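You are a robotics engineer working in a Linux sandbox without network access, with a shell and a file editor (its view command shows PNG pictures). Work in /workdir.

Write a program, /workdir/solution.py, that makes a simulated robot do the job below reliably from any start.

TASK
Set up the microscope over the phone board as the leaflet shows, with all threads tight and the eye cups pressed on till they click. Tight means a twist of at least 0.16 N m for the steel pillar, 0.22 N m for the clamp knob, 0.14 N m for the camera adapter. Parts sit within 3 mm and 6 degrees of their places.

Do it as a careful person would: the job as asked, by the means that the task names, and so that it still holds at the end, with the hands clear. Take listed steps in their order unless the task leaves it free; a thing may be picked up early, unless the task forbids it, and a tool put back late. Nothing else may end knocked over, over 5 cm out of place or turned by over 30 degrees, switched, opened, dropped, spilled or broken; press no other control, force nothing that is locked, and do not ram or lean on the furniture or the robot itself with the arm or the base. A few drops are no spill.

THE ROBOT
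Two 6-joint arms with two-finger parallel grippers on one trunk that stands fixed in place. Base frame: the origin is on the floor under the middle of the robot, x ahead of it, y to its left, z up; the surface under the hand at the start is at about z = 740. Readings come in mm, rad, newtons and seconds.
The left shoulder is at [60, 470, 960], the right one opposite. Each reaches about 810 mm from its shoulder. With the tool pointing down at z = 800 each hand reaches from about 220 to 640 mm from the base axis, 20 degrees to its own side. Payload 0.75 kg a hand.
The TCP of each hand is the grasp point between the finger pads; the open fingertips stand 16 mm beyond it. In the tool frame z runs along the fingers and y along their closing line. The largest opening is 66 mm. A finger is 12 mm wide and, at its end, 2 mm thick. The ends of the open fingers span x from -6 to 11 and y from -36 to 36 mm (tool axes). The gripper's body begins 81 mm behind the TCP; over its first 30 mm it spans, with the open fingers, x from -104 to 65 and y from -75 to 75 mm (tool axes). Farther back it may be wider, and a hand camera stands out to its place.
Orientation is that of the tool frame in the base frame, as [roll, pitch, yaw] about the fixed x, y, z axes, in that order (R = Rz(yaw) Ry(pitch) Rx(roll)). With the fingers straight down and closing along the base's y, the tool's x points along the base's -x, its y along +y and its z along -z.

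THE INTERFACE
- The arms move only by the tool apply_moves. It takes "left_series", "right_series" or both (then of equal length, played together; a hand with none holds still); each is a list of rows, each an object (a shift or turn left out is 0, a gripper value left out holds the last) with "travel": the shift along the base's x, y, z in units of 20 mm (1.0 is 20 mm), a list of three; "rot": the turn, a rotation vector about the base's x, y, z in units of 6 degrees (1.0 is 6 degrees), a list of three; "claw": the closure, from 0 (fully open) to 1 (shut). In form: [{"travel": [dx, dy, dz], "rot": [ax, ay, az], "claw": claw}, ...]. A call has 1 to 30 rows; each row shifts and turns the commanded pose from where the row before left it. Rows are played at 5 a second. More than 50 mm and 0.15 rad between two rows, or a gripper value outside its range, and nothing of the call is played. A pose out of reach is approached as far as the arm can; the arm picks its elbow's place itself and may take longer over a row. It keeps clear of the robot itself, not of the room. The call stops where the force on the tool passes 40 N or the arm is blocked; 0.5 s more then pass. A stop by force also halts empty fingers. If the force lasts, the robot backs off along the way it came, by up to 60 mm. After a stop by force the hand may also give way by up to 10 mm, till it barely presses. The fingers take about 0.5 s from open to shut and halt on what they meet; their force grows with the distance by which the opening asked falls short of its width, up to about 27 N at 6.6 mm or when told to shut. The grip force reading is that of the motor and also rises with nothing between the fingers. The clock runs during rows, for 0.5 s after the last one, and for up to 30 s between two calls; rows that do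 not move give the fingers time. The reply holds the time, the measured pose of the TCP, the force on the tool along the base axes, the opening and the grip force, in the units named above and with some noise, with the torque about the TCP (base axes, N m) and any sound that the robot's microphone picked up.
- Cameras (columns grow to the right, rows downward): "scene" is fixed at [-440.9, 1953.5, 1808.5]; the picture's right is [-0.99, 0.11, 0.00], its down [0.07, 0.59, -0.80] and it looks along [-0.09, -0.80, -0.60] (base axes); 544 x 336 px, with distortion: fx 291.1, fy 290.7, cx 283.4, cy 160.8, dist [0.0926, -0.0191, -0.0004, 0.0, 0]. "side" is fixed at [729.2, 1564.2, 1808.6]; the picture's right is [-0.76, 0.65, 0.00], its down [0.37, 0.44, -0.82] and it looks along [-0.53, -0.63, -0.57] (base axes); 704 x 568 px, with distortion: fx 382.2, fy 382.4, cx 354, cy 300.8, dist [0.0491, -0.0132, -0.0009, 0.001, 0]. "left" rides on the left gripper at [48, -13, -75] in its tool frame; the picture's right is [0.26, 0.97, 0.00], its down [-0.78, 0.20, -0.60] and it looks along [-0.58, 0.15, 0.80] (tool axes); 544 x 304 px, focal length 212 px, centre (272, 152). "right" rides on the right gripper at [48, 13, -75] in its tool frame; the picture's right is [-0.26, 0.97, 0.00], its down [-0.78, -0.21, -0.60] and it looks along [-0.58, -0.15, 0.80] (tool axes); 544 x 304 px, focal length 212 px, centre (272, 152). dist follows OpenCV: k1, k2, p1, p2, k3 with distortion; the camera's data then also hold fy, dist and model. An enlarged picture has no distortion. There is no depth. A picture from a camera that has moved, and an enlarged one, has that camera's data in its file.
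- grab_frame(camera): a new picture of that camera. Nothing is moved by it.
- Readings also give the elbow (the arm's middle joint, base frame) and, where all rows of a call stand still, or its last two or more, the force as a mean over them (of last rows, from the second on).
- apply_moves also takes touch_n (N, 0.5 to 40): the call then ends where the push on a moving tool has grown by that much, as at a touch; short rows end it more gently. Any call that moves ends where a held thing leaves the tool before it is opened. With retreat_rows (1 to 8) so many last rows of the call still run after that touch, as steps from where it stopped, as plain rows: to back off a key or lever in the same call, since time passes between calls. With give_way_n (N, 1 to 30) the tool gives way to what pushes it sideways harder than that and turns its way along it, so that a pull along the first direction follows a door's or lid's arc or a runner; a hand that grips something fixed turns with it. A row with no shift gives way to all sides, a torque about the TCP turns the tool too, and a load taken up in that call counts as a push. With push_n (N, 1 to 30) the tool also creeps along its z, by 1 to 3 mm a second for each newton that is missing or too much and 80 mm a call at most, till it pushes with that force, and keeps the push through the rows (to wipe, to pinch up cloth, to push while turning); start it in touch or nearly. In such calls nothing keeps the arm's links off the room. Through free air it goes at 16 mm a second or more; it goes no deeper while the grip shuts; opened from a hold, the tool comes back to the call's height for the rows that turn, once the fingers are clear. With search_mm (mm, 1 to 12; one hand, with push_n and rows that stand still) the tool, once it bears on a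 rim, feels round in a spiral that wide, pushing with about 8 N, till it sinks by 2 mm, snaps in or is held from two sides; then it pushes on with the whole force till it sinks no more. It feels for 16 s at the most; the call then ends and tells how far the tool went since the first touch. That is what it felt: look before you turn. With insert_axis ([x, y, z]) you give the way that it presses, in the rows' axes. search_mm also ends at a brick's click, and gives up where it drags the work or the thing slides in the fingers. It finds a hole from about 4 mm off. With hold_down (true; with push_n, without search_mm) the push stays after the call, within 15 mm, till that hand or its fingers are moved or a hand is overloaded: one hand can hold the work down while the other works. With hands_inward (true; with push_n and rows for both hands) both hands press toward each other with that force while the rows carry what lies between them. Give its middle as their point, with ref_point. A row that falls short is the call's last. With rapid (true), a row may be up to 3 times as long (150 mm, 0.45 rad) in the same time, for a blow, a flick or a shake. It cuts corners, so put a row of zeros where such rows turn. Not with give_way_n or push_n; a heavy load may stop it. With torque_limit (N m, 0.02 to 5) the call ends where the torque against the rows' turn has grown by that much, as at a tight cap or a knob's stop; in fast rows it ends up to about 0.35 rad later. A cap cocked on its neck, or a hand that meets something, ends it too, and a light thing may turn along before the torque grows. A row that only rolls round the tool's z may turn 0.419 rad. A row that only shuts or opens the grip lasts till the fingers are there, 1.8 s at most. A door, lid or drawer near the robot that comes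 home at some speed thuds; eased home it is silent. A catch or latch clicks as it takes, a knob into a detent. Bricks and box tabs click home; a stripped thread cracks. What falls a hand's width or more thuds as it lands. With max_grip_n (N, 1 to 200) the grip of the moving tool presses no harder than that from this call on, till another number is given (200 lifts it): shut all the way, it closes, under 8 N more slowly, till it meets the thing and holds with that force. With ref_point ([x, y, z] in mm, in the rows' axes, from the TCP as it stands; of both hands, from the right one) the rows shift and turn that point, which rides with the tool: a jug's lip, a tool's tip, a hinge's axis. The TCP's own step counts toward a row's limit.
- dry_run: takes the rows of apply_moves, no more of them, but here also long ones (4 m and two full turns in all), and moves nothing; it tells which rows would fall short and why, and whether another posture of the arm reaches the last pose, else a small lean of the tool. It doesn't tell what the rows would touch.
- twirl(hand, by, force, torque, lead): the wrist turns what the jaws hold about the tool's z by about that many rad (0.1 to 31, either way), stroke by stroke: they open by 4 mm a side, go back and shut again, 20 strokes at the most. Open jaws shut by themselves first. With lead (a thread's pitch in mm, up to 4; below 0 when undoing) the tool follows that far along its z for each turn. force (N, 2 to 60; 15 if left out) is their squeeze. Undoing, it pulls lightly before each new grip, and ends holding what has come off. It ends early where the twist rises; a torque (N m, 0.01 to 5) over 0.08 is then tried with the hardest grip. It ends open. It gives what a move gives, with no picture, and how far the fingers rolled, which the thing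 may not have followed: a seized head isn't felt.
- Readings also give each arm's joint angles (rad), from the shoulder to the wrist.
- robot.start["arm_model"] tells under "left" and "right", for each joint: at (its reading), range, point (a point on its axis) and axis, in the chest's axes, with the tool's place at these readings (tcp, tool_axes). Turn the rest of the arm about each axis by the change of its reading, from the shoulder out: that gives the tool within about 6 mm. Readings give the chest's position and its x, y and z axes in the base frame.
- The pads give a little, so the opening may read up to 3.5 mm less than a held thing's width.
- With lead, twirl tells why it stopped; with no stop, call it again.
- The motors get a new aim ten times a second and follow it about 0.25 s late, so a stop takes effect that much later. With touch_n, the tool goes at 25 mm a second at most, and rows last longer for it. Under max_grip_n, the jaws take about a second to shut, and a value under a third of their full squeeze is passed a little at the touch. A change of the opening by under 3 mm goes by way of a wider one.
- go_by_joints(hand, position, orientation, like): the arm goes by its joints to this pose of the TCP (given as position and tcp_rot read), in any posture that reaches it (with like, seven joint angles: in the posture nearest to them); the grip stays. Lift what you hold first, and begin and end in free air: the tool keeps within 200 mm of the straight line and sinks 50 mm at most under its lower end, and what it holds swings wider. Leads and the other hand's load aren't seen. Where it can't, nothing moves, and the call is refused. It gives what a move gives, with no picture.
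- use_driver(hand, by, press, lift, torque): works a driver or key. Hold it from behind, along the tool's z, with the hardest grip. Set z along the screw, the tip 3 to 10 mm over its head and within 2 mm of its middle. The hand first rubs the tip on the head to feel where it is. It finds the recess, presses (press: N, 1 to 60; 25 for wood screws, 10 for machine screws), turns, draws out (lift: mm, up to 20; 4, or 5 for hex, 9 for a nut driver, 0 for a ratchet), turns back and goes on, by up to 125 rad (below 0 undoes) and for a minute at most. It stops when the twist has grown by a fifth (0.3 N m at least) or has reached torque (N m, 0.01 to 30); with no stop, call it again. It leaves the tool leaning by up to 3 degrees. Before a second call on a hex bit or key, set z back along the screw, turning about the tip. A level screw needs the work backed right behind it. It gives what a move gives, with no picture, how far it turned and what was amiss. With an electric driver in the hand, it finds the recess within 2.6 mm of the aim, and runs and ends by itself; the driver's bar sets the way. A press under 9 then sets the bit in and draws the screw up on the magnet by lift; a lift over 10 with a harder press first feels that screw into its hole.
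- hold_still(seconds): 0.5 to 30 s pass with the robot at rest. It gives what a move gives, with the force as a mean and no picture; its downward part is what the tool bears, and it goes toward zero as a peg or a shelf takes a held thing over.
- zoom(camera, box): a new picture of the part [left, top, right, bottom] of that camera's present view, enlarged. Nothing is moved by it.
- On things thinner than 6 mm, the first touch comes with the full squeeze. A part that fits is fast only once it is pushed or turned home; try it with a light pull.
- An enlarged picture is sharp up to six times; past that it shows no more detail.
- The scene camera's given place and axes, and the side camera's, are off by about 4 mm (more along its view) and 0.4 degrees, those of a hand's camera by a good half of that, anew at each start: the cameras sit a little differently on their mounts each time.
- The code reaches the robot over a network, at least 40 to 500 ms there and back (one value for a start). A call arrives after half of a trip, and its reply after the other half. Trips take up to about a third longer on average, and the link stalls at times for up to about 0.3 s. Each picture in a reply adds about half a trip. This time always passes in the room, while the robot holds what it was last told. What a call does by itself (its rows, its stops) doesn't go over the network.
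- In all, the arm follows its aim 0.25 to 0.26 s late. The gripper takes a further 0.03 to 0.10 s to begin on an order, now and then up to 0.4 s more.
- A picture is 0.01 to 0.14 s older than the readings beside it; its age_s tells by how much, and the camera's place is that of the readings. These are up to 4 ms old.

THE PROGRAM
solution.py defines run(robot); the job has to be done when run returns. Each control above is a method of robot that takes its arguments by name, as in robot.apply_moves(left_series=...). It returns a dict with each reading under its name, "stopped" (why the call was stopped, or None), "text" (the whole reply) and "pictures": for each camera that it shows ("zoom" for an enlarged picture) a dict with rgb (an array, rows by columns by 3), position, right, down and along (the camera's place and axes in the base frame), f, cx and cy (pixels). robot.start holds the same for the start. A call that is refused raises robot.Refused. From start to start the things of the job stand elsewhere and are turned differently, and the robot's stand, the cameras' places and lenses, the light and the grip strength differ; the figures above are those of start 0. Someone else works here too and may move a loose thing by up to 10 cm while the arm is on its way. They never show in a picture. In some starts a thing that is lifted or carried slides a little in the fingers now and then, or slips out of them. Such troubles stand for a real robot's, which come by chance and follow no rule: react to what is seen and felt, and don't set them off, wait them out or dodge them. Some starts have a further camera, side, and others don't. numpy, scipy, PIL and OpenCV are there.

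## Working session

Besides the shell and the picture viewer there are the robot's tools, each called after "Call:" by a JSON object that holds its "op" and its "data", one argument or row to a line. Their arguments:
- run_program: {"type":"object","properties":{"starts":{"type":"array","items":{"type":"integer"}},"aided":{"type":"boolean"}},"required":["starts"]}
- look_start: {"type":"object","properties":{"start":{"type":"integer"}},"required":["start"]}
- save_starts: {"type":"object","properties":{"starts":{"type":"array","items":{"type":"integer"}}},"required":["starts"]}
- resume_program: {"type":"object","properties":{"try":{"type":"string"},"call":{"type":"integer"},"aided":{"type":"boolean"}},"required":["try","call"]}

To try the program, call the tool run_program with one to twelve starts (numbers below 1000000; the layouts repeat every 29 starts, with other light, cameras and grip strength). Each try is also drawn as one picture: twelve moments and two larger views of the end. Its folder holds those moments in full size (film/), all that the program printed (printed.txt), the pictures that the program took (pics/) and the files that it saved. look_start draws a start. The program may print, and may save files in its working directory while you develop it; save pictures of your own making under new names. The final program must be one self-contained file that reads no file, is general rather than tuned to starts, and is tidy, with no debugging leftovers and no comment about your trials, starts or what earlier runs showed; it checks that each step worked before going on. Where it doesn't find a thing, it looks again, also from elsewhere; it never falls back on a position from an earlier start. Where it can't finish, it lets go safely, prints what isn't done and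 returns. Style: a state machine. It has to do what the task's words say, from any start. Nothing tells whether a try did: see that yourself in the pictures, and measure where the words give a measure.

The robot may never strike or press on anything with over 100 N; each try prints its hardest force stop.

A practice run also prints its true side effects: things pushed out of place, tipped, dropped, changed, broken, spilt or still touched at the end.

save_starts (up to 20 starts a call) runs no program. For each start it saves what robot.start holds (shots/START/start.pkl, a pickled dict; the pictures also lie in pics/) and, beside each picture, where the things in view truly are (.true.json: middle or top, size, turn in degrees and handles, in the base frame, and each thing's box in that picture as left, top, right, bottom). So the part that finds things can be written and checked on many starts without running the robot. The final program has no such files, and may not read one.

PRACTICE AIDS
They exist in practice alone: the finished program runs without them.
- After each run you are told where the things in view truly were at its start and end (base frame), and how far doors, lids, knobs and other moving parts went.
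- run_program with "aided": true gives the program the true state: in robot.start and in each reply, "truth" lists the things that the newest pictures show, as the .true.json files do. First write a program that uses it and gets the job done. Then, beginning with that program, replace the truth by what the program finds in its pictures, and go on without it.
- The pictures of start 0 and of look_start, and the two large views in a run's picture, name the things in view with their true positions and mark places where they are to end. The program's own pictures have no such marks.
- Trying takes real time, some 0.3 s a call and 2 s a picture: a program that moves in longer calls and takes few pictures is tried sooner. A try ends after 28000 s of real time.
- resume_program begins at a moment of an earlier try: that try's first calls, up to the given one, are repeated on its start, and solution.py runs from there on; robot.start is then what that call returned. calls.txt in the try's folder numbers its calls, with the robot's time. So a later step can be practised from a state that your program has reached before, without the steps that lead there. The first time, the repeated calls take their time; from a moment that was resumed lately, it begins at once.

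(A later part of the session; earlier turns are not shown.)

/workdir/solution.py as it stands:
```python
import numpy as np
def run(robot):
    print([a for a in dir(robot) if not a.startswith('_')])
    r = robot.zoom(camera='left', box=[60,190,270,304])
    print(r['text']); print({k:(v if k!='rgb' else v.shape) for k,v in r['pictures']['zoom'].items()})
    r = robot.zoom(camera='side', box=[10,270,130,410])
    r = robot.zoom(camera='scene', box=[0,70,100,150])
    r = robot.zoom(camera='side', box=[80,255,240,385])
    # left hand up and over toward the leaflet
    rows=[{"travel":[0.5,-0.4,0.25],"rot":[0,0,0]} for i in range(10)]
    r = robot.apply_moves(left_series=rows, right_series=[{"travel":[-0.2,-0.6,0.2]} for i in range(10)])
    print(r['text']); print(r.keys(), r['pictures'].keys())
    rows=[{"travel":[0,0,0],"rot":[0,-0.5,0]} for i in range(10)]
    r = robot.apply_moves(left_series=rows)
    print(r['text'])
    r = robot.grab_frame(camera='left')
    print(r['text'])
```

View /workdir/runs/003_start0/film.png

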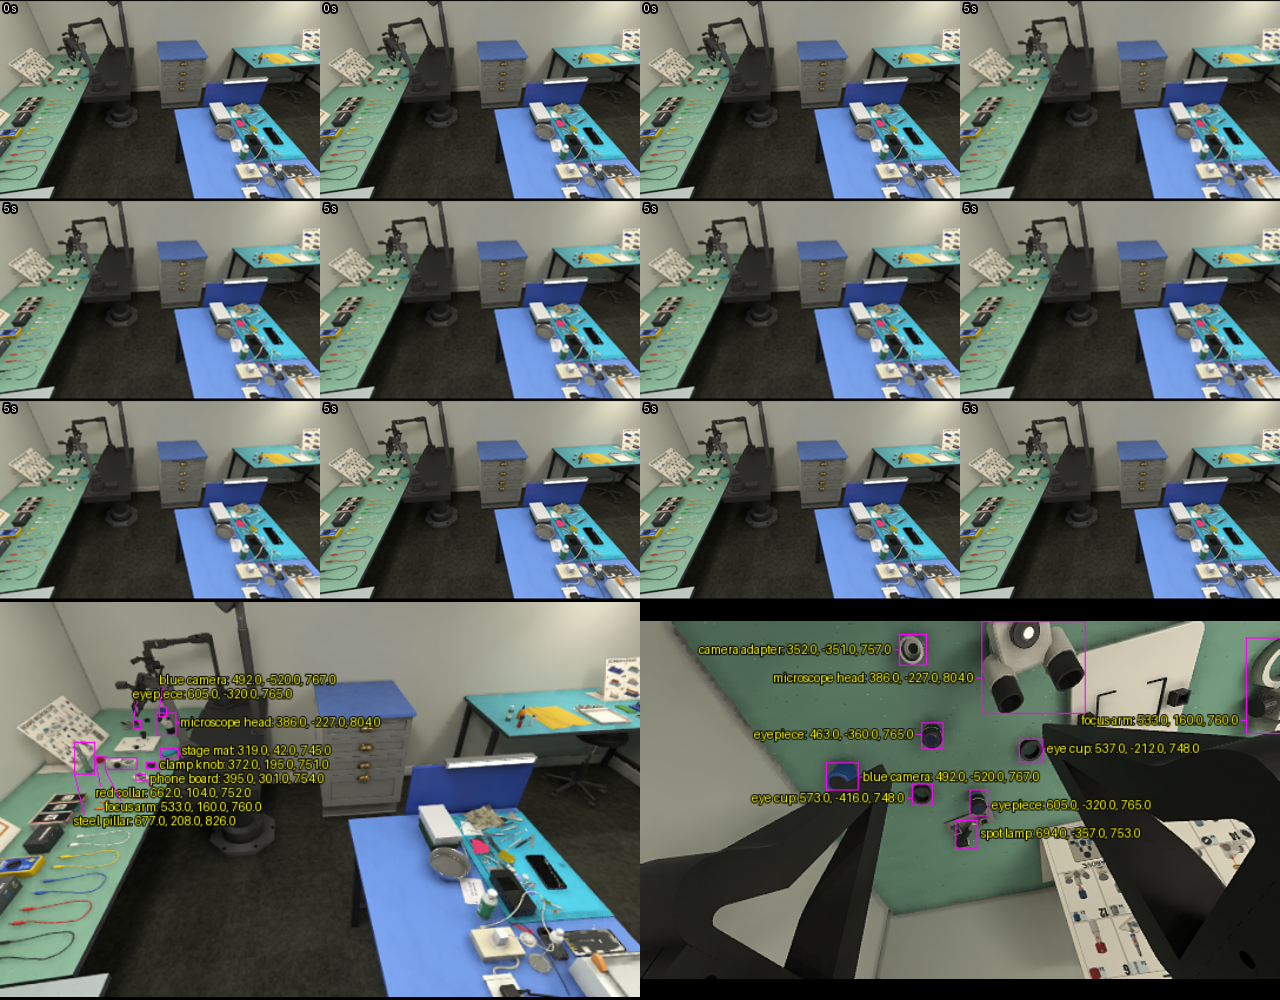

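View /workdir/runs/003_start0/pics/008_left.png

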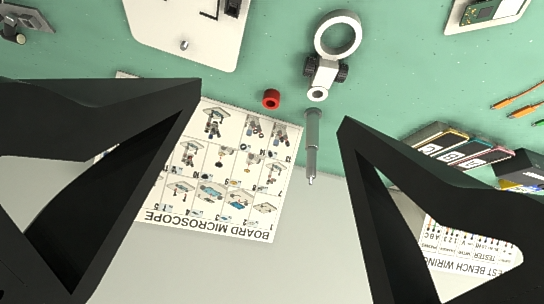

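View /workdir/runs/003_start0/pics/001_zoom.png

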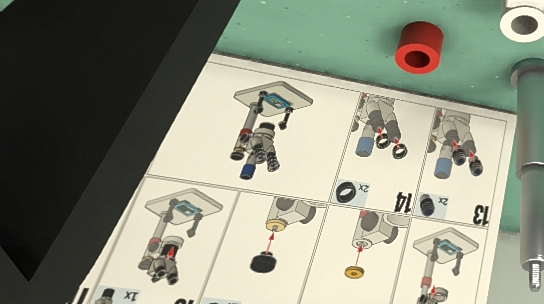

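View /workdir/runs/003_start0/pics/004_zoom.png

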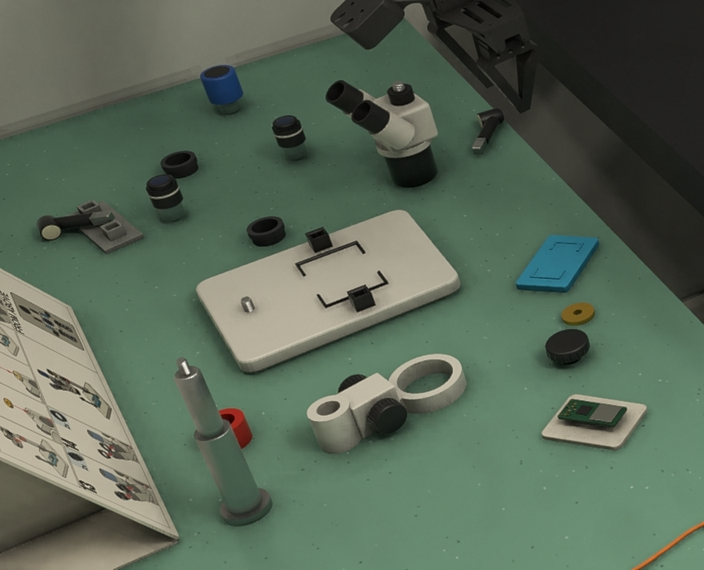

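View /workdir/runs/003_start0/pics/003_zoom.png

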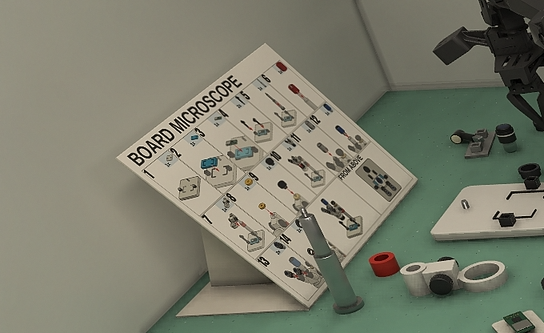

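```bash
cd /workdir; mkdir -p tools; cat > tools/truth.py <<'EOF'
import json,glob,pickle,numpy as np
def things(s):
    out=[]
    for f in glob.glob(f'/workdir/shots/{s}/pics/*.true.json'):
        for t in json.load(open(f))['things']:
            if not any(o['name']==t['name'] and o['centre']==t['centre'] for o in out): out.append(t)
    return sorted(out,key=lambda t:t['name'])
if __name__=='__main__':
    from collections import defaultdict
    D=defaultdict(list)
    for s in range(20):
        d=pickle.load(open(f'/workdir/shots/{s}/start.pkl','rb'))
        print(s,list(d['pictures']), d['left_position'],d['right_position'],d['chest position'], d['pictures']['scene']['position'], d['pictures']['left']['f'], d['pictures']['right']['f'],d['pictures']['left']['rgb'].shape)
        for t in things(s): D[t['name']].append((s,t))
    for n,l in D.items():
        print(n, l[0][1]['size'], set(k for s,t in l for k in t))
        print('   '+'; '.join(f"{s}:{t['centre'][0]:.0f},{t['centre'][1]:.0f},{t['centre'][2]:.0f} y{t['yaw']:.0f}"+(f" t{t['tilt']}" if t['tilt'] else '') for s,t in l))
EOF
python3 tools/truth.py
```

```text
0 ['scene', 'right', 'left', 'side'] [341.6, 88.0, 993.4] [408.8, -243.8, 1029.0] [-0.1, 0.1, 959.9] [-440.9 1953.5 1808.5] 211.6 211.6 (304, 544, 3)
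1 ['scene', 'right', 'left', 'side'] [282.6, 64.0, 1074.6] [368.9, -354.7, 1063.0] [0.0, 0.0, 960.0] [ 765.9  -97.7 2265.5] 211.6 211.6 (304, 544, 3)
2 ['scene', 'right', 'left', 'side'] [274.7, 91.2, 1069.8] [357.9, -215.2, 995.8] [-0.0, -0.1, 960.0] [ 807.5  442.  2334. ] 211.6 211.6 (304, 544, 3)
3 ['scene', 'right', 'left', 'side'] [393.1, 222.8, 974.8] [332.5, -117.7, 1021.7] [0.1, 0.0, 960.1] [ 408.3 2111.7 1985.4] 211.6 211.6 (304, 544, 3)
4 ['scene', 'right', 'left', 'side'] [340.5, 93.4, 973.5] [302.5, -184.5, 1082.3] [-0.0, 0.2, 960.1] [ 822.9 -160.8 2237.7] 211.6 211.6 (304, 544, 3)
5 ['scene', 'right', 'left', 'side'] [350.8, 25.4, 949.9] [414.5, -295.5, 1035.6] [0.0, 0.2, 960.1] [-589.4 2253.8 1979.4] 211.6 211.6 (304, 544, 3)
6 ['scene', 'right', 'left', 'side'] [335.5, 111.5, 1018.9] [433.3, -334.6, 980.3] [0.2, -0.0, 959.9] [ 769.2 2234.8 2226. ] 211.6 211.6 (304, 544, 3)
7 ['scene', 'right', 'left', 'side'] [346.4, 64.6, 974.2] [371.0, -190.6, 1004.1] [0.1, -0.0, 960.0] [-283.2 1639.  2217.2] 211.6 211.6 (304, 544, 3)
8 ['scene', 'right', 'left', 'side'] [339.7, 98.0, 985.2] [411.5, -279.7, 1026.5] [0.1, -0.1, 960.1] [ 686.5  839.  2317.1] 211.6 211.6 (304, 544, 3)
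9 ['scene', 'right', 'left', 'side'] [343.1, 82.6, 1003.5] [381.2, -261.1, 1021.9] [0.1, -0.0, 960.1] [-753.5 2073.8 2184.5] 211.6 211.6 (304, 544, 3)
10 ['scene', 'right', 'left', 'side'] [372.7, 189.2, 1022.2] [330.1, -122.7, 980.6] [-0.1, 0.1, 959.9] [ 303.  2520.6 2144.1] 211.6 211.6 (304, 544, 3)
11 ['scene', 'right', 'left', 'side'] [349.5, 48.2, 977.3] [354.0, -222.3, 1073.4] [0.0, -0.1, 960.0] [ 712.5 1432.6 1922.3] 211.6 211.6 (304, 544, 3)
12 ['scene', 'right', 'left', 'side'] [348.0, 59.9, 1010.1] [357.5, -215.9, 1047.8] [0.0, -0.0, 959.9] [-818.9 2180.5 2008. ] 211.6 211.6 (304, 544, 3)
13 ['scene', 'right', 'left', 'side'] [373.1, 187.6, 1018.0] [330.6, -123.2, 1004.7] [0.2, 0.1, 959.8] [ 746.8 2157.9 1471.3] 211.6 211.6 (304, 544, 3)
14 ['scene', 'right', 'left', 'side'] [287.2, 32.5, 1074.6] [375.5, -329.9, 999.0] [0.1, 0.0, 959.9] [ 766.6 -115.6 2277.7] 211.6 211.6 (304, 544, 3)
15 ['scene', 'right', 'left', 'side'] [330.7, 126.3, 1045.1] [376.7, -178.8, 997.6] [-0.0, -0.1, 960.0] [ 686.1 1397.2 1984.2] 211.6 211.6 (304, 544, 3)
16 ['scene', 'right', 'left', 'side'] [349.4, 50.9, 1011.1] [312.0, -165.8, 1081.6] [-0.1, -0.0, 960.0] [-135.5   -7.  1493.4] 211.6 211.6 (304, 544, 3)
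17 ['scene', 'right', 'left', 'side'] [319.2, 153.0, 1051.4] [330.0, -123.2, 980.7] [-0.1, 0.1, 959.9] [ 748.3 1055.9 2190.9] 211.6 211.6 (304, 544, 3)
18 ['scene', 'right', 'left', 'side'] [348.4, 55.6, 1012.5] [414.8, -401.4, 974.9] [0.1, 0.2, 960.0] [ 774.7 1445.4 1781.9] 211.6 211.6 (304, 544, 3)
19 ['scene', 'right', 'left', 'side'] [339.1, 100.7, 1041.5] [425.4, -306.7, 999.8] [0.1, 0.0, 960.0] [ 215.7 2073.9 2149.5] 211.6 211.6 (304, 544, 3)
blue camera [38.0, 38.0, 54.0] {'tilt', 'foot_top_z', 'box', 'name', 'size', 'yaw', 'centre'}
   0:492,-520,767 y-161; 1:435,-348,767 y66; 2:361,-343,767 y-112; 3:394,-269,767 y-99; 4:667,-469,767 y-96; 5:646,-375,767 y-161; 6:307,-497,767 y180; 7:500,-425,767 y-69; 8:506,-589,767 y14; 9:338,-263,767 y-22; 10:241,-194,767 y-169; 11:467,-217,767 y-146; 12:381,-489,767 y-100; 13:463,-419,767 y-148; 14:301,-387,767 y144; 15:483,-419,767 y-36; 16:420,-521,767 y-105; 17:304,-290,767 y-167; 18:246,-403,767 y-84; 19:395,-387,767 y115
brass washer [32.0, 30.0, 5.0] {'tilt', 'foot_top_z', 'box', 'name', 'size', 'yaw', 'centre'}
   0:339,136,742 y10; 1:307,52,742 y-41; 2:480,-283,742 y161; 3:675,-191,742 y-155; 4:344,273,742 y18; 5:462,306,742 y62; 6:369,-218,742 y42; 7:330,191,742 y171; 9:216,25,742 y-156; 10:618,-63,742 y-88; 11:631,123,742 y110; 12:450,70,742 y17; 13:292,324,742 y-131; 14:576,116,742 y-130; 15:638,59,742 y103; 16:274,-30,742 y-99; 17:370,-222,742 y69; 18:246,216,742 y1
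camera adapter [30.0, 29.0, 34.0] {'tilt', 'foot_top_z', 'box', 'name', 'size', 'yaw', 'centre'}
   0:352,-351,757 y141; 1:625,-376,757 y-175; 2:463,-491,757 y67; 3:466,-223,757 y6; 4:496,-495,757 y-144; 5:451,-420,757 y58; 6:316,-150,757 y-22; 7:403,-302,757 y40; 8:407,-245,757 y-57; 9:407,-432,757 y68; 10:255,-60,757 y139; 11:510,-485,757 y44; 12:412,-267,757 y-129; 13:500,-350,757 y64; 14:476,-321,757 y12; 15:477,-216,757 y166; 16:307,-213,757 y-129; 17:445,-417,757 y13; 18:233,-333,757 y97; 19:305,-428,757 y132
clamp knob [40.0, 40.0, 22.0] {'tilt', 'foot_top_z', 'box', 'name', 'size', 'yaw', 'centre'}
   0:372,195,751 y15; 1:282,-43,751 y76; 2:632,379,751 y57; 3:355,336,751 y81; 4:550,362,751 y-27; 5:461,86,751 y-100; 6:410,122,751 y-77; 7:421,77,751 y33; 8:364,135,751 y4; 9:493,181,751 y-163; 10:523,407,751 y78; 11:283,89,751 y167; 12:623,149,751 y64; 13:445,382,751 y57; 14:497,100,751 y-24; 15:556,363,751 y129; 16:361,73,751 y2; 17:587,384,751 y15; 18:322,338,751 y11; 19:368,176,751 y-170
eye cup [36.0, 34.0, 16.0] {'tilt', 'foot_top_z', 'box', 'name', 'size', 'yaw', 'centre'}
   0:573,-416,748 y-81; 0:537,-212,748 y-26; 1:244,-230,748 y-53; 1:534,-312,748 y171; 2:693,-391,748 y69; 2:414,-216,748 y-20; 3:442,-437,748 y0; 3:303,5,748 y-85; 4:514,-259,748 y68; 4:361,-372,748 y-153; 5:516,-250,748 y-3; 5:343,-436,748 y85; 6:409,-404,748 y144; 6:321,-333,748 y-78; 7:539,-220,748 y-35; 8:243,-438,748 y148; 8:288,-43,748 y1; 9:282,-177,748 y107; 9:358,-505,748 y-89; 10:658,-320,748 y-22; 10:319,-418,748 y168; 11:297,-403,748 y-45; 11:286,-109,748 y-78; 12:366,-158,748 y-91; 12:343,-102,748 y72; 13:355,-201,748 y-65; 13:425,-224,748 y154; 14:293,-286,748 y36; 14:592,-503,748 y72; 15:367,143,748 y-69; 15:370,-142,748 y169; 16:619,-329,748 y49; 16:409,-217,748 y169; 17:307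,-33,748 y-29; 17:508,-451,748 y-125; 18:263,-21,748 y9; 18:260,-260,748 y50; 19:331,-292,748 y-69; 19:414,57,748 y-179
eyepiece [30.0, 30.0, 50.0] {'tilt', 'foot_top_z', 'box', 'name', 'size', 'yaw', 'centre'}
   0:463,-360,765 y-115; 0:605,-320,765 y-155; 1:443,-451,765 y-107; 1:518,-251,765 y56; 2:415,-432,765 y-14; 2:302,-70,765 y-54; 3:364,-3,765 y153; 3:523,-511,765 y-171; 4:324,-454,765 y3; 4:322,-254,765 y67; 5:492,-331,765 y-52; 5:683,-112,765 y102; 6:359,-88,765 y-79; 6:514,-586,765 y-126; 7:390,-519,765 y145; 7:681,-416,765 y-145; 8:615,-56,765 y-113; 8:302,-369,765 y-107; 9:247,-284,765 y-82; 9:343,-411,765 y-22; 10:542,-242,765 y-177; 10:247,-363,765 y-96; 11:615,-333,765 y-76; 11:395,-335,765 y86; 12:368,-349,765 y0; 12:371,22,765 y91; 13:289,-12,765 y-113; 13:434,-328,765 y-163; 14:526,-381,765 y36; 14:397,-438,765 y-95; 15:373,-224,765 y42; 15:290,-1,765 y-157; 16:614,-245,765 y134; 16:267,-126,765 y109; 17:353,-99,765 y-70; 17:637,-405,765 y5; 18:275,-528,765 y-126; 18:458,-281,765 y180; 19:402,-318,765 y-174; 19:364,-93,765 y132
focus arm [70.0, 140.0, 40.0] {'tilt', 'foot_top_z', 'box', 'name', 'size', 'yaw', 'centre'}
   0:533,160,760 y-79; 1:433,202,760 y138; 2:598,213,760 y125; 3:624,142,760 y-62; 4:579,198,760 y-9; 5:630,198,760 y-14; 6:619,110,760 y151; 7:607,194,760 y82; 8:480,251,760 y-68; 9:329,74,760 y161; 10:516,247,760 y101; 11:589,288,760 y-161; 12:493,237,760 y89; 13:556,264,760 y122; 14:524,232,760 y0; 15:536,146,760 y-165; 16:427,251,760 y-50; 17:494,125,760 y80; 18:414,249,760 y84; 19:636,183,760 y-168
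microscope head [94.0, 84.0, 128.0] {'tilt', 'foot_top_z', 'box', 'name', 'size', 'yaw', 'centre'}
   0:386,-227,804 y97; 1:285,-430,804 y-155; 2:618,-241,804 y-177; 3:570,-244,804 y90; 4:641,-230,804 y-21; 5:633,-239,804 y-153; 6:474,-293,804 y-168; 7:636,-234,804 y-97; 8:579,-308,804 y83; 9:438,-308,804 y-5; 10:394,-292,804 y85; 11:609,-233,804 y-84; 12:540,-250,804 y-168; 13:619,-254,804 y-23; 14:551,-623,804 y51; 15:586,-235,804 y-172; 16:535,-228,804 y-90; 17:349,-475,804 y-99; 18:556,-285,804 y-60; 19:488,-266,804 y86
phone board [58.0, 26.0, 5.0] {'tilt', 'foot_top_z', 'box', 'name', 'size', 'yaw', 'centre'}
   0:395,301,754 y-53; 1:276,257,754 y-103; 2:374,188,754 y-89; 3:457,281,754 y-74; 4:340,138,754 y-86; 5:364,142,754 y-85; 6:342,217,754 y-61; 7:432,188,754 y-99; 8:319,244,754 y-61; 9:293,270,754 y-72; 10:296,303,754 y-82; 11:330,335,754 y-56; 12:314,289,754 y-87; 13:375,278,754 y-101; 14:280,175,754 y-121; 15:327,248,754 y-89; 16:276,255,754 y-121; 17:346,315,754 y-88; 18:255,132,754 y-79; 19:331,304,754 y-97
red collar [36.0, 34.0, 25.0] {'tilt', 'foot_top_z', 'box', 'name', 'size', 'yaw', 'centre'}
   0:662,104,752 y-96; 1:627,-41,752 y-75; 2:577,69,752 y41; 3:441,192,752 y-9; 4:477,70,752 y-71; 5:468,152,752 y19; 6:417,58,752 y-172; 7:663,-86,752 y-164; 8:284,44,752 y178; 9:425,175,752 y-176; 10:373,417,752 y0; 11:460,256,752 y-78; 12:569,329,752 y-156; 13:673,-97,752 y99; 14:374,92,752 y10; 15:447,380,752 y69; 16:684,226,752 y-157; 17:353,36,752 y44; 18:535,219,752 y1; 19:332,64,752 y135
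spot lamp [31.0, 20.0, 81.0] {'tilt', 'foot_top_z', 'box', 'name', 'size', 'yaw', 'centre'}
   0:694,-357,753 y54 t96; 0:281,-260,748 y-39 t87; 1:576,-490,748 y-18 t87; 1:625,-269,748 y-127 t87; 2:268,-239,748 y-168 t87; 2:601,-482,748 y-91 t87; 3:302,-79,748 y-72 t87; 3:311,-356,748 y-44 t87; 4:699,-376,748 y180 t87; 4:626,-365,748 y-120 t87; 5:297,-373,748 y-80 t87; 5:318,-271,748 y148 t87; 6:494,-413,748 y-158 t87; 6:690,-528,748 y-1 t87; 7:405,-213,748 y5 t87; 7:376,-418,748 y78 t87; 8:408,-324,748 y56 t87; 8:416,-449,748 y-43 t87; 9:709,-436,748 y52 t87; 9:618,-514,748 y91 t87; 10:507,-525,748 y-122 t87; 10:321,-130,748 y-62 t87; 11:313,-216,748 y-154 t87; 11:477,-305,748 y-41 t87; 12:290,-456,748 y29 t87; 12:450,-355,748 y-41 t87; 13:351,-398,748 y-63 t87; 13:504,-497,748 y43 t87; 14:256,-514,748 y127 t87; 14:404,-326,748 y-150 t87; 15:460,-525,748 y-167 t87; 15:603,-339,748 y0 t87; 16:372,-311,748 y44 t87; 16:540,-441,751 y-41 t81; 17:480,-204,748 y-53 t87; 17:374,-358,748 y176 t87; 18:384,-530,748 y-79 t87; 18:655,-450,748 y-140 t87; 19:653,-411,748 y37 t87; 19:455,-473,748 y-83 t87
stage mat [88.0, 56.0, 9.0] {'tilt', 'foot_top_z', 'box', 'name', 'size', 'yaw', 'centre'}
   0:319,42,745 y-136; 1:476,348,745 y-14; 2:412,347,745 y-148; 3:386,94,745 y137; 4:463,407,745 y-106; 5:323,-88,745 y-54; 6:320,12,745 y-89; 7:333,378,745 y-135; 8:283,-178,745 y129; 9:433,326,745 y103; 10:274,171,745 y-1; 11:370,136,745 y-55; 12:352,155,745 y-85; 13:352,154,745 y82; 14:277,-97,745 y-30; 15:340,365,745 y157; 16:269,44,745 y-13; 17:320,155,745 y-99; 18:357,54,745 y114; 19:447,177,745 y-86
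steel pillar [40.0, 38.0, 173.0] {'tilt', 'foot_top_z', 'box', 'name', 'size', 'yaw', 'centre'}
   0:677,208,826 y-98; 1:607,152,826 y-114; 2:403,68,826 y153; 3:686,3,826 y-51; 4:607,78,826 y-147; 5:396,338,826 y-99; 6:591,272,826 y-139; 7:586,328,826 y-147; 8:583,14,826 y-142; 9:626,179,826 y104; 10:327,87,826 y127; 11:533,131,826 y89; 12:623,79,826 y-149; 13:428,134,826 y103; 14:521,-12,826 y-163; 15:656,185,826 y30; 16:288,139,826 y-50; 17:640,90,826 y87; 18:279,-91,826 y110; 19:571,412,826 y-33
parts board [80.0, 60.0, 12.0] {'tilt', 'foot_top_z', 'box', 'name', 'size', 'yaw', 'centre'}
   7:432,188,746 y-99; 8:319,244,746 y-61
lamp holder [100.0, 40.0, 18.0] {'tilt', 'foot_top_z', 'name', 'size', 'yaw', 'centre'}
   19:568,-380,749 y-90
```

```bash
cd /workdir; cat > tools/lib0.py <<'EOF'
import numpy as np, pickle
from scipy.spatial.transform import Rotation as Rot
def rpy2R(r): return Rot.from_euler('xyz', r).as_matrix()
def rv(v): return Rot.from_rotvec(v).as_matrix()
def logR(R): return Rot.from_matrix(R).as_rotvec()
def unit(v): v=np.array(v,float); return v/np.linalg.norm(v)
class B:
    def __init__(s, robot):
        s.r=robot; s.last=robot.start
        s.cmd={h:(np.array(s.last[h+'_position']), rpy2R(s.last[h+'_tcp_rot'])) for h in ('left','right')}
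    def pose(s,h): return np.array(s.last[h+'_position']), rpy2R(s.last[h+'_tcp_rot'])
    def goto(s,h,p,R,claw=None,step=25,ast=0.1,hold=1,**kw):
        p0,R0=s.cmd[h]; p=np.array(p,float)
        d=p-p0; w=logR(R@R0.T)
        n=max(1,int(np.ceil(max(np.linalg.norm(d)/step,np.linalg.norm(w)/ast))))
        rows=[{'travel':list(d/n/20),'rot':list(np.degrees(w/n)/6)} for i in range(n)]+[{} if False else {'travel':[0,0,0]} for i in range(hold)]
        if claw is not None:
            for r in rows: r['claw']=claw
        for i in range(0,len(rows),30):
            s.last=s.r.apply_moves(**{h+'_series':rows[i:i+30]},**kw)
        s.cmd[h]=(p,R)
        pm,Rm=s.pose(h)
        print(h,'goto',p.round(1),'err',(pm-p).round(1),np.degrees(logR(Rm@R.T)).round(1),'stop',s.last['stopped'],[ (k,v) for k,v in s.last.items() if 'reach' in k], 'q',s.last[h+'_joint angles'],'F',s.last[h+'_wrist_force'])
        return s.last
CAM={'left':(np.array([48,-13,-75.]),np.array([[0.26,0.97,0],[-0.78,0.20,-0.60],[-0.58,0.15,0.80]]).T),
     'right':(np.array([48,13,-75.]),np.array([[-0.26,0.97,0],[-0.78,-0.21,-0.60],[-0.58,-0.15,0.80]]).T)}
def toolR(az,tilt,roll=0):
    "az: heading of the lean, tilt from straight down toward that heading, roll about the tool's z"
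    R0=np.array([[-1,0,0],[0,1,0],[0,0,-1.]])
    return rv([0,0,np.radians(az)])@rv([0,-np.radians(tilt),0])@R0@rv([0,0,np.radians(roll)])
EOF
cat > /tmp/body.py <<'EOF'
def run(robot):
    b=B(robot)
    b.goto('right',[350,-400,1050],toolR(0,0))
    b.goto('left',[560,80,1020],toolR(-25,25))
    r=robot.grab_frame(camera='left')
    b.goto('left',[620,40,1050],toolR(-25,25))
    r=robot.grab_frame(camera='left')
    b.goto('left',[620,40,1050],toolR(-25,45))
    r=robot.grab_frame(camera='left')
    b.goto('left',[680,40,980],toolR(-25,55))
    r=robot.grab_frame(camera='left')
EOF
cat tools/lib0.py /tmp/body.py > solution.py
```

```text
(no output)
```

Call:
{"op": "run_program", "data": {
  "starts": [0],
  "aided": true
}}

```text
start 0: the program ran to its end; ended at 10 s after 9 calls; force stops 0; side effects: none; picture: runs/004_start0/film.png
truly, at the start (base frame, mm): stage mat middle [319.0, 42.0, 745.0], turned -136.0 degrees; phone board middle [395.0, 301.0, 754.0], turned -53.0 degrees; red collar middle [662.0, 104.0, 752.0], turned -96.0 degrees; focus arm middle [533.0, 160.0, 760.0], turned -79.0 degrees; brass washer middle [339.0, 136.0, 742.0], turned 10.0 degrees; microscope head middle [386.0, -227.0, 804.0], turned 97.0 degrees; eyepiece middle [463.0, -360.0, 765.0], turned -115.0 degrees; eyepiece middle [605.0, -320.0, 765.0], turned -155.0 degrees; blue camera middle [492.0, -520.0, 767.0], turned -161.0 degrees; spot lamp middle [694.0, -357.0, 753.0], turned 54.0 degrees; spot lamp middle [281.0, -260.0, 748.0], turned -39.0 degrees; steel pillar middle [677.0, 208.0, 826.0], turned -98.0 degrees; clamp knob middle [372.0, 195.0, 751.0], turned 15.0 degrees; eye cup middle [573.0, -416.0, 748.0], turned -81.0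 degrees; eye cup middle [537.0, -212.0, 748.0], turned -26.0 degrees; camera adapter middle [352.0, -351.0, 757.0], turned 141.0 degrees
truly, at the end (base frame, mm): stage mat middle [319.0, 42.0, 745.0], turned -136.0 degrees; phone board middle [395.0, 301.0, 754.0], turned -53.0 degrees; red collar middle [662.0, 104.0, 752.0], turned -96.0 degrees; focus arm middle [533.0, 160.0, 760.0], turned -79.0 degrees; brass washer middle [339.0, 136.0, 742.0], turned 10.0 degrees; microscope head middle [386.0, -227.0, 804.0], turned 97.0 degrees; eyepiece middle [463.0, -360.0, 765.0], turned -115.0 degrees; eyepiece middle [605.0, -320.0, 765.0], turned -155.0 degrees; blue camera middle [492.0, -520.0, 767.0], turned -161.0 degrees; spot lamp middle [694.0, -357.0, 753.0], turned 54.0 degrees; spot lamp middle [281.0, -260.0, 748.0], turned -39.0 degrees; steel pillar middle [677.0, 208.0, 826.0], turned -98.0 degrees; clamp knob middle [372.0, 195.0, 751.0], turned 15.0 degrees; eye cup middle [573.0, -416.0, 748.0], turned -81.0 degrees; eye cup middle [537.0, -212.0, 748.0], turned -26.0 degrees; camera adapter middle [352.0, -351.0, 757.0], turned 141.0 degrees
right goto [ 350. -400. 1050.] err [1.8 2.7 1.8] [ 0.4 -0.  -0.1] stop None [] q [0.239, -0.194, 0.0, 1.812, 0.007, 1.522, 0.239] F [4.0, 1.6, 1.6]
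left goto [ 560.   80. 1020.] err [-2.3 -0.4 -4.1] [-0.3  0.9 -0.2] stop None [] q [0.695, 0.848, 0.0, 0.436, -0.094, 1.443, 0.25] F [-7.8, 6.5, -2.4]
left goto [ 620.   40. 1050.] err [-59.6  37.5 -33.7] [-0.3  1.  -0.3] stop None [('left hand out of reach, approached as far as the arm can', 'row 1 (row 1: the arm is stretched; short by 17.0 mm and 0.0 rad)')] q [0.695, 0.93, 0.0, 0.276, -0.093, 1.524, 0.241] F [-4.0, 2.6, -0.2]
left goto [ 620.   40. 1050.] err [-54.1  39.9 -43.8] [ 0.5  1.5 -0.4] stop None [] q [0.714, 0.548, 0.0, 1.134, -0.272, 0.738, 0.401] F [6.5, -4.3, 1.4]
left goto [680.  40. 980.] err [-61.5  37.4 -31.2] [ 0.   0.7 -1.2] stop None [] q [0.66, 0.688, 0.0, 1.182, -0.463, 0.372, 0.557] F [-1.9, 2.3, 0.7]
```

```bash
cd /workdir; cat > tools/mont.py <<'EOF'
import sys,cv2,numpy as np
# usage: mont.py out cols scale rot180 files...
out,cols,sc,rot=sys.argv[1],int(sys.argv[2]),float(sys.argv[3]),int(sys.argv[4])
ims=[]
for f in sys.argv[5:]:
    im=cv2.imread(f)
    if rot: im=im[::-1,::-1].copy()
    im=cv2.resize(im,None,fx=sc,fy=sc,interpolation=cv2.INTER_AREA if sc<1 else cv2.INTER_CUBIC)
    cv2.putText(im,f.split('/')[-1][:-4],(3,12),0,0.45,(0,255,255),1)
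    ims.append(im)
H=max(i.shape[0] for i in ims);W=max(i.shape[1] for i in ims)
rows=(len(ims)+cols-1)//cols
M=np.zeros((rows*H,cols*W,3),np.uint8)
for k,im in enumerate(ims):
    M[k//cols*H:k//cols*H+im.shape[0],k%cols*W:k%cols*W+im.shape[1]]=im
cv2.imwrite(out,M)
EOF
ls runs/004_start0/pics/*png; python3 tools/mont.py /tmp/m.png 2 1 0 $(ls runs/004_start0/pics/*left.png | tail -4)
```

```text
runs/004_start0/pics/000_left.png
runs/004_start0/pics/000_right.png
runs/004_start0/pics/000_scene.png
runs/004_start0/pics/000_side.png
runs/004_start0/pics/003_left.png
runs/004_start0/pics/006_left.png
runs/004_start0/pics/008_left.png
runs/004_start0/pics/010_left.png
```

View /tmp/m.png

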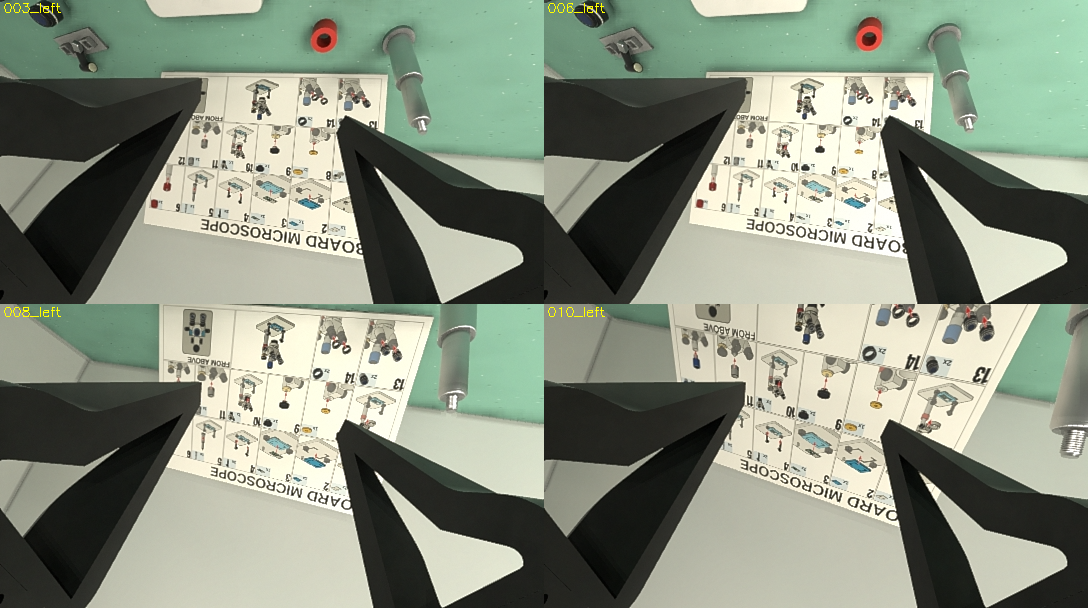

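```bash
cd /workdir; cat > /tmp/body.py <<'EOF'
def run(robot):
    b=B(robot)
    b.goto('right',[350,-400,1050],toolR(0,0))
    b.goto('left',[560,60,1020],toolR(-25,35))
    b.goto('left',[600,10,1000],toolR(-15,72))
    r=robot.grab_frame(camera='left')
    for y in range(0,150,48):
        for x in range(130,430,88):
            robot.zoom(camera='left',box=[x,y,x+96,y+54])
    b.goto('left',[600,10,1000],toolR(-15,45))
    r=robot.grab_frame(camera='left')
    for y in range(0,100,48):
        for x in range(130,430,88):
            robot.zoom(camera='left',box=[x,y,x+96,y+54])
EOF
cat tools/lib0.py /tmp/body.py > solution.py
```

```text
(no output)
```

Call:
{"op": "run_program", "data": {
  "starts": [0]
}}

```text
start 0: the program ran to its end; ended at 15 s after 34 calls; force stops 0; side effects: none; picture: runs/005_start0/film.png
truly, at the start (base frame, mm): stage mat middle [319.0, 42.0, 745.0], turned -136.0 degrees; phone board middle [395.0, 301.0, 754.0], turned -53.0 degrees; red collar middle [662.0, 104.0, 752.0], turned -96.0 degrees; focus arm middle [533.0, 160.0, 760.0], turned -79.0 degrees; brass washer middle [339.0, 136.0, 742.0], turned 10.0 degrees; microscope head middle [386.0, -227.0, 804.0], turned 97.0 degrees; eyepiece middle [463.0, -360.0, 765.0], turned -115.0 degrees; eyepiece middle [605.0, -320.0, 765.0], turned -155.0 degrees; blue camera middle [492.0, -520.0, 767.0], turned -161.0 degrees; spot lamp middle [694.0, -357.0, 753.0], turned 54.0 degrees; spot lamp middle [281.0, -260.0, 748.0], turned -39.0 degrees; steel pillar middle [677.0, 208.0, 826.0], turned -98.0 degrees; clamp knob middle [372.0, 195.0, 751.0], turned 15.0 degrees; eye cup middle [573.0, -416.0, 748.0], turned -81.0 degrees; eye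 cup middle [537.0, -212.0, 748.0], turned -26.0 degrees; camera adapter middle [352.0, -351.0, 757.0], turned 141.0 degrees
truly, at the end (base frame, mm): stage mat middle [319.0, 42.0, 745.0], turned -136.0 degrees; phone board middle [395.0, 301.0, 754.0], turned -53.0 degrees; red collar middle [662.0, 104.0, 752.0], turned -96.0 degrees; focus arm middle [533.0, 160.0, 760.0], turned -79.0 degrees; brass washer middle [339.0, 136.0, 742.0], turned 10.0 degrees; microscope head middle [386.0, -227.0, 804.0], turned 97.0 degrees; eyepiece middle [463.0, -360.0, 765.0], turned -115.0 degrees; eyepiece middle [605.0, -320.0, 765.0], turned -155.0 degrees; blue camera middle [492.0, -520.0, 767.0], turned -161.0 degrees; spot lamp middle [694.0, -357.0, 753.0], turned 54.0 degrees; spot lamp middle [281.0, -260.0, 748.0], turned -39.0 degrees; steel pillar middle [677.0, 208.0, 826.0], turned -98.0 degrees; clamp knob middle [372.0, 195.0, 751.0], turned 15.0 degrees; eye cup middle [573.0, -416.0, 748.0], turned -81.0 degrees; eye cup middle [537.0, -212.0, 748.0], turned -26.0 degrees; camera adapter middle [352.0, -351.0, 757.0], turned 141.0 degrees
right goto [ 350. -400. 1050.] err [1.5 2.2 2. ] [ 0.3  0.1 -0.2] stop None [] q [0.237, -0.194, 0.0, 1.812, 0.007, 1.525, 0.241] F [4.0, 1.6, 1.5]
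left goto [ 560.   60. 1020.] err [-3.9  1.7 -6.4] [-0.   1.1 -0.5] stop None [] q [0.737, 0.682, 0.0, 0.808, -0.175, 1.084, 0.33] F [-7.3, 6.4, -1.9]
left goto [ 600.   10. 1000.] err [ 0.7  2.7 -4.5] [ 0.8  0.6 -0.9] stop None [] q [0.846, 0.768, 0.0, 1.054, -1.353, 0.553, 1.508] F [-1.8, 1.7, 0.9]
left goto [ 600.   10. 1000.] err [-2.7 -1.9 -8.3] [-0.1 -1.3 -0.8] stop None [] q [0.815, 1.044, 0.0, 0.29, -0.429, 1.117, 0.586] F [1.1, -1.6, 0.1]
```

```bash
cd /workdir; ls runs/005_start0/pics/*png | head -50 | xargs -n1 basename | tr '\n' ' '; cat > tools/stitch.py <<'EOF'
import sys,cv2,json,numpy as np
out=sys.argv[1]; S=5.66
M=np.zeros((int(304*S),int(544*S),3),np.uint8)
for f in sys.argv[2:]:
    im=cv2.imread(f); j=json.load(open(f[:-4]+'.json'))
    k=211.6*S/j['f']
    A=np.array([[k,0,272*S-k*j['cx']],[0,k,152*S-k*j['cy']]])
    w=cv2.warpAffine(im,A,M.shape[1::-1],flags=cv2.INTER_CUBIC); m=cv2.warpAffine(np.ones(im.shape[:2],np.uint8)*255,A,M.shape[1::-1])>254
    m=cv2.erode(m.astype(np.uint8),np.ones((5,5)))>0
    M[m]=w[m]
ys,xs=np.nonzero(M.sum(2)); M=M[ys.min():ys.max(),xs.min():xs.max()]
cv2.imwrite(out,M[::-1,::-1])
EOF
python3 tools/stitch.py /tmp/a.png $(ls runs/005_start0/pics/*zoom.png | head -16); python3 tools/stitch.py /tmp/b.png $(ls runs/005_start0/pics/*zoom.png | tail -12)
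```

```text
000_left.png 000_right.png 000_scene.png 000_side.png 005_left.png 006_zoom.png 007_zoom.png 008_zoom.png 009_zoom.png 010_zoom.png 011_zoom.png 012_zoom.png 013_zoom.png 014_zoom.png 015_zoom.png 016_zoom.png 017_zoom.png 018_zoom.png 019_zoom.png 020_zoom.png 021_zoom.png 024_left.png 025_zoom.png 026_zoom.png 027_zoom.png 028_zoom.png 029_zoom.png 030_zoom.png 031_zoom.png 032_zoom.png 033_zoom.png 034_zoom.png 035_zoom.png 036_zoom.png 
```

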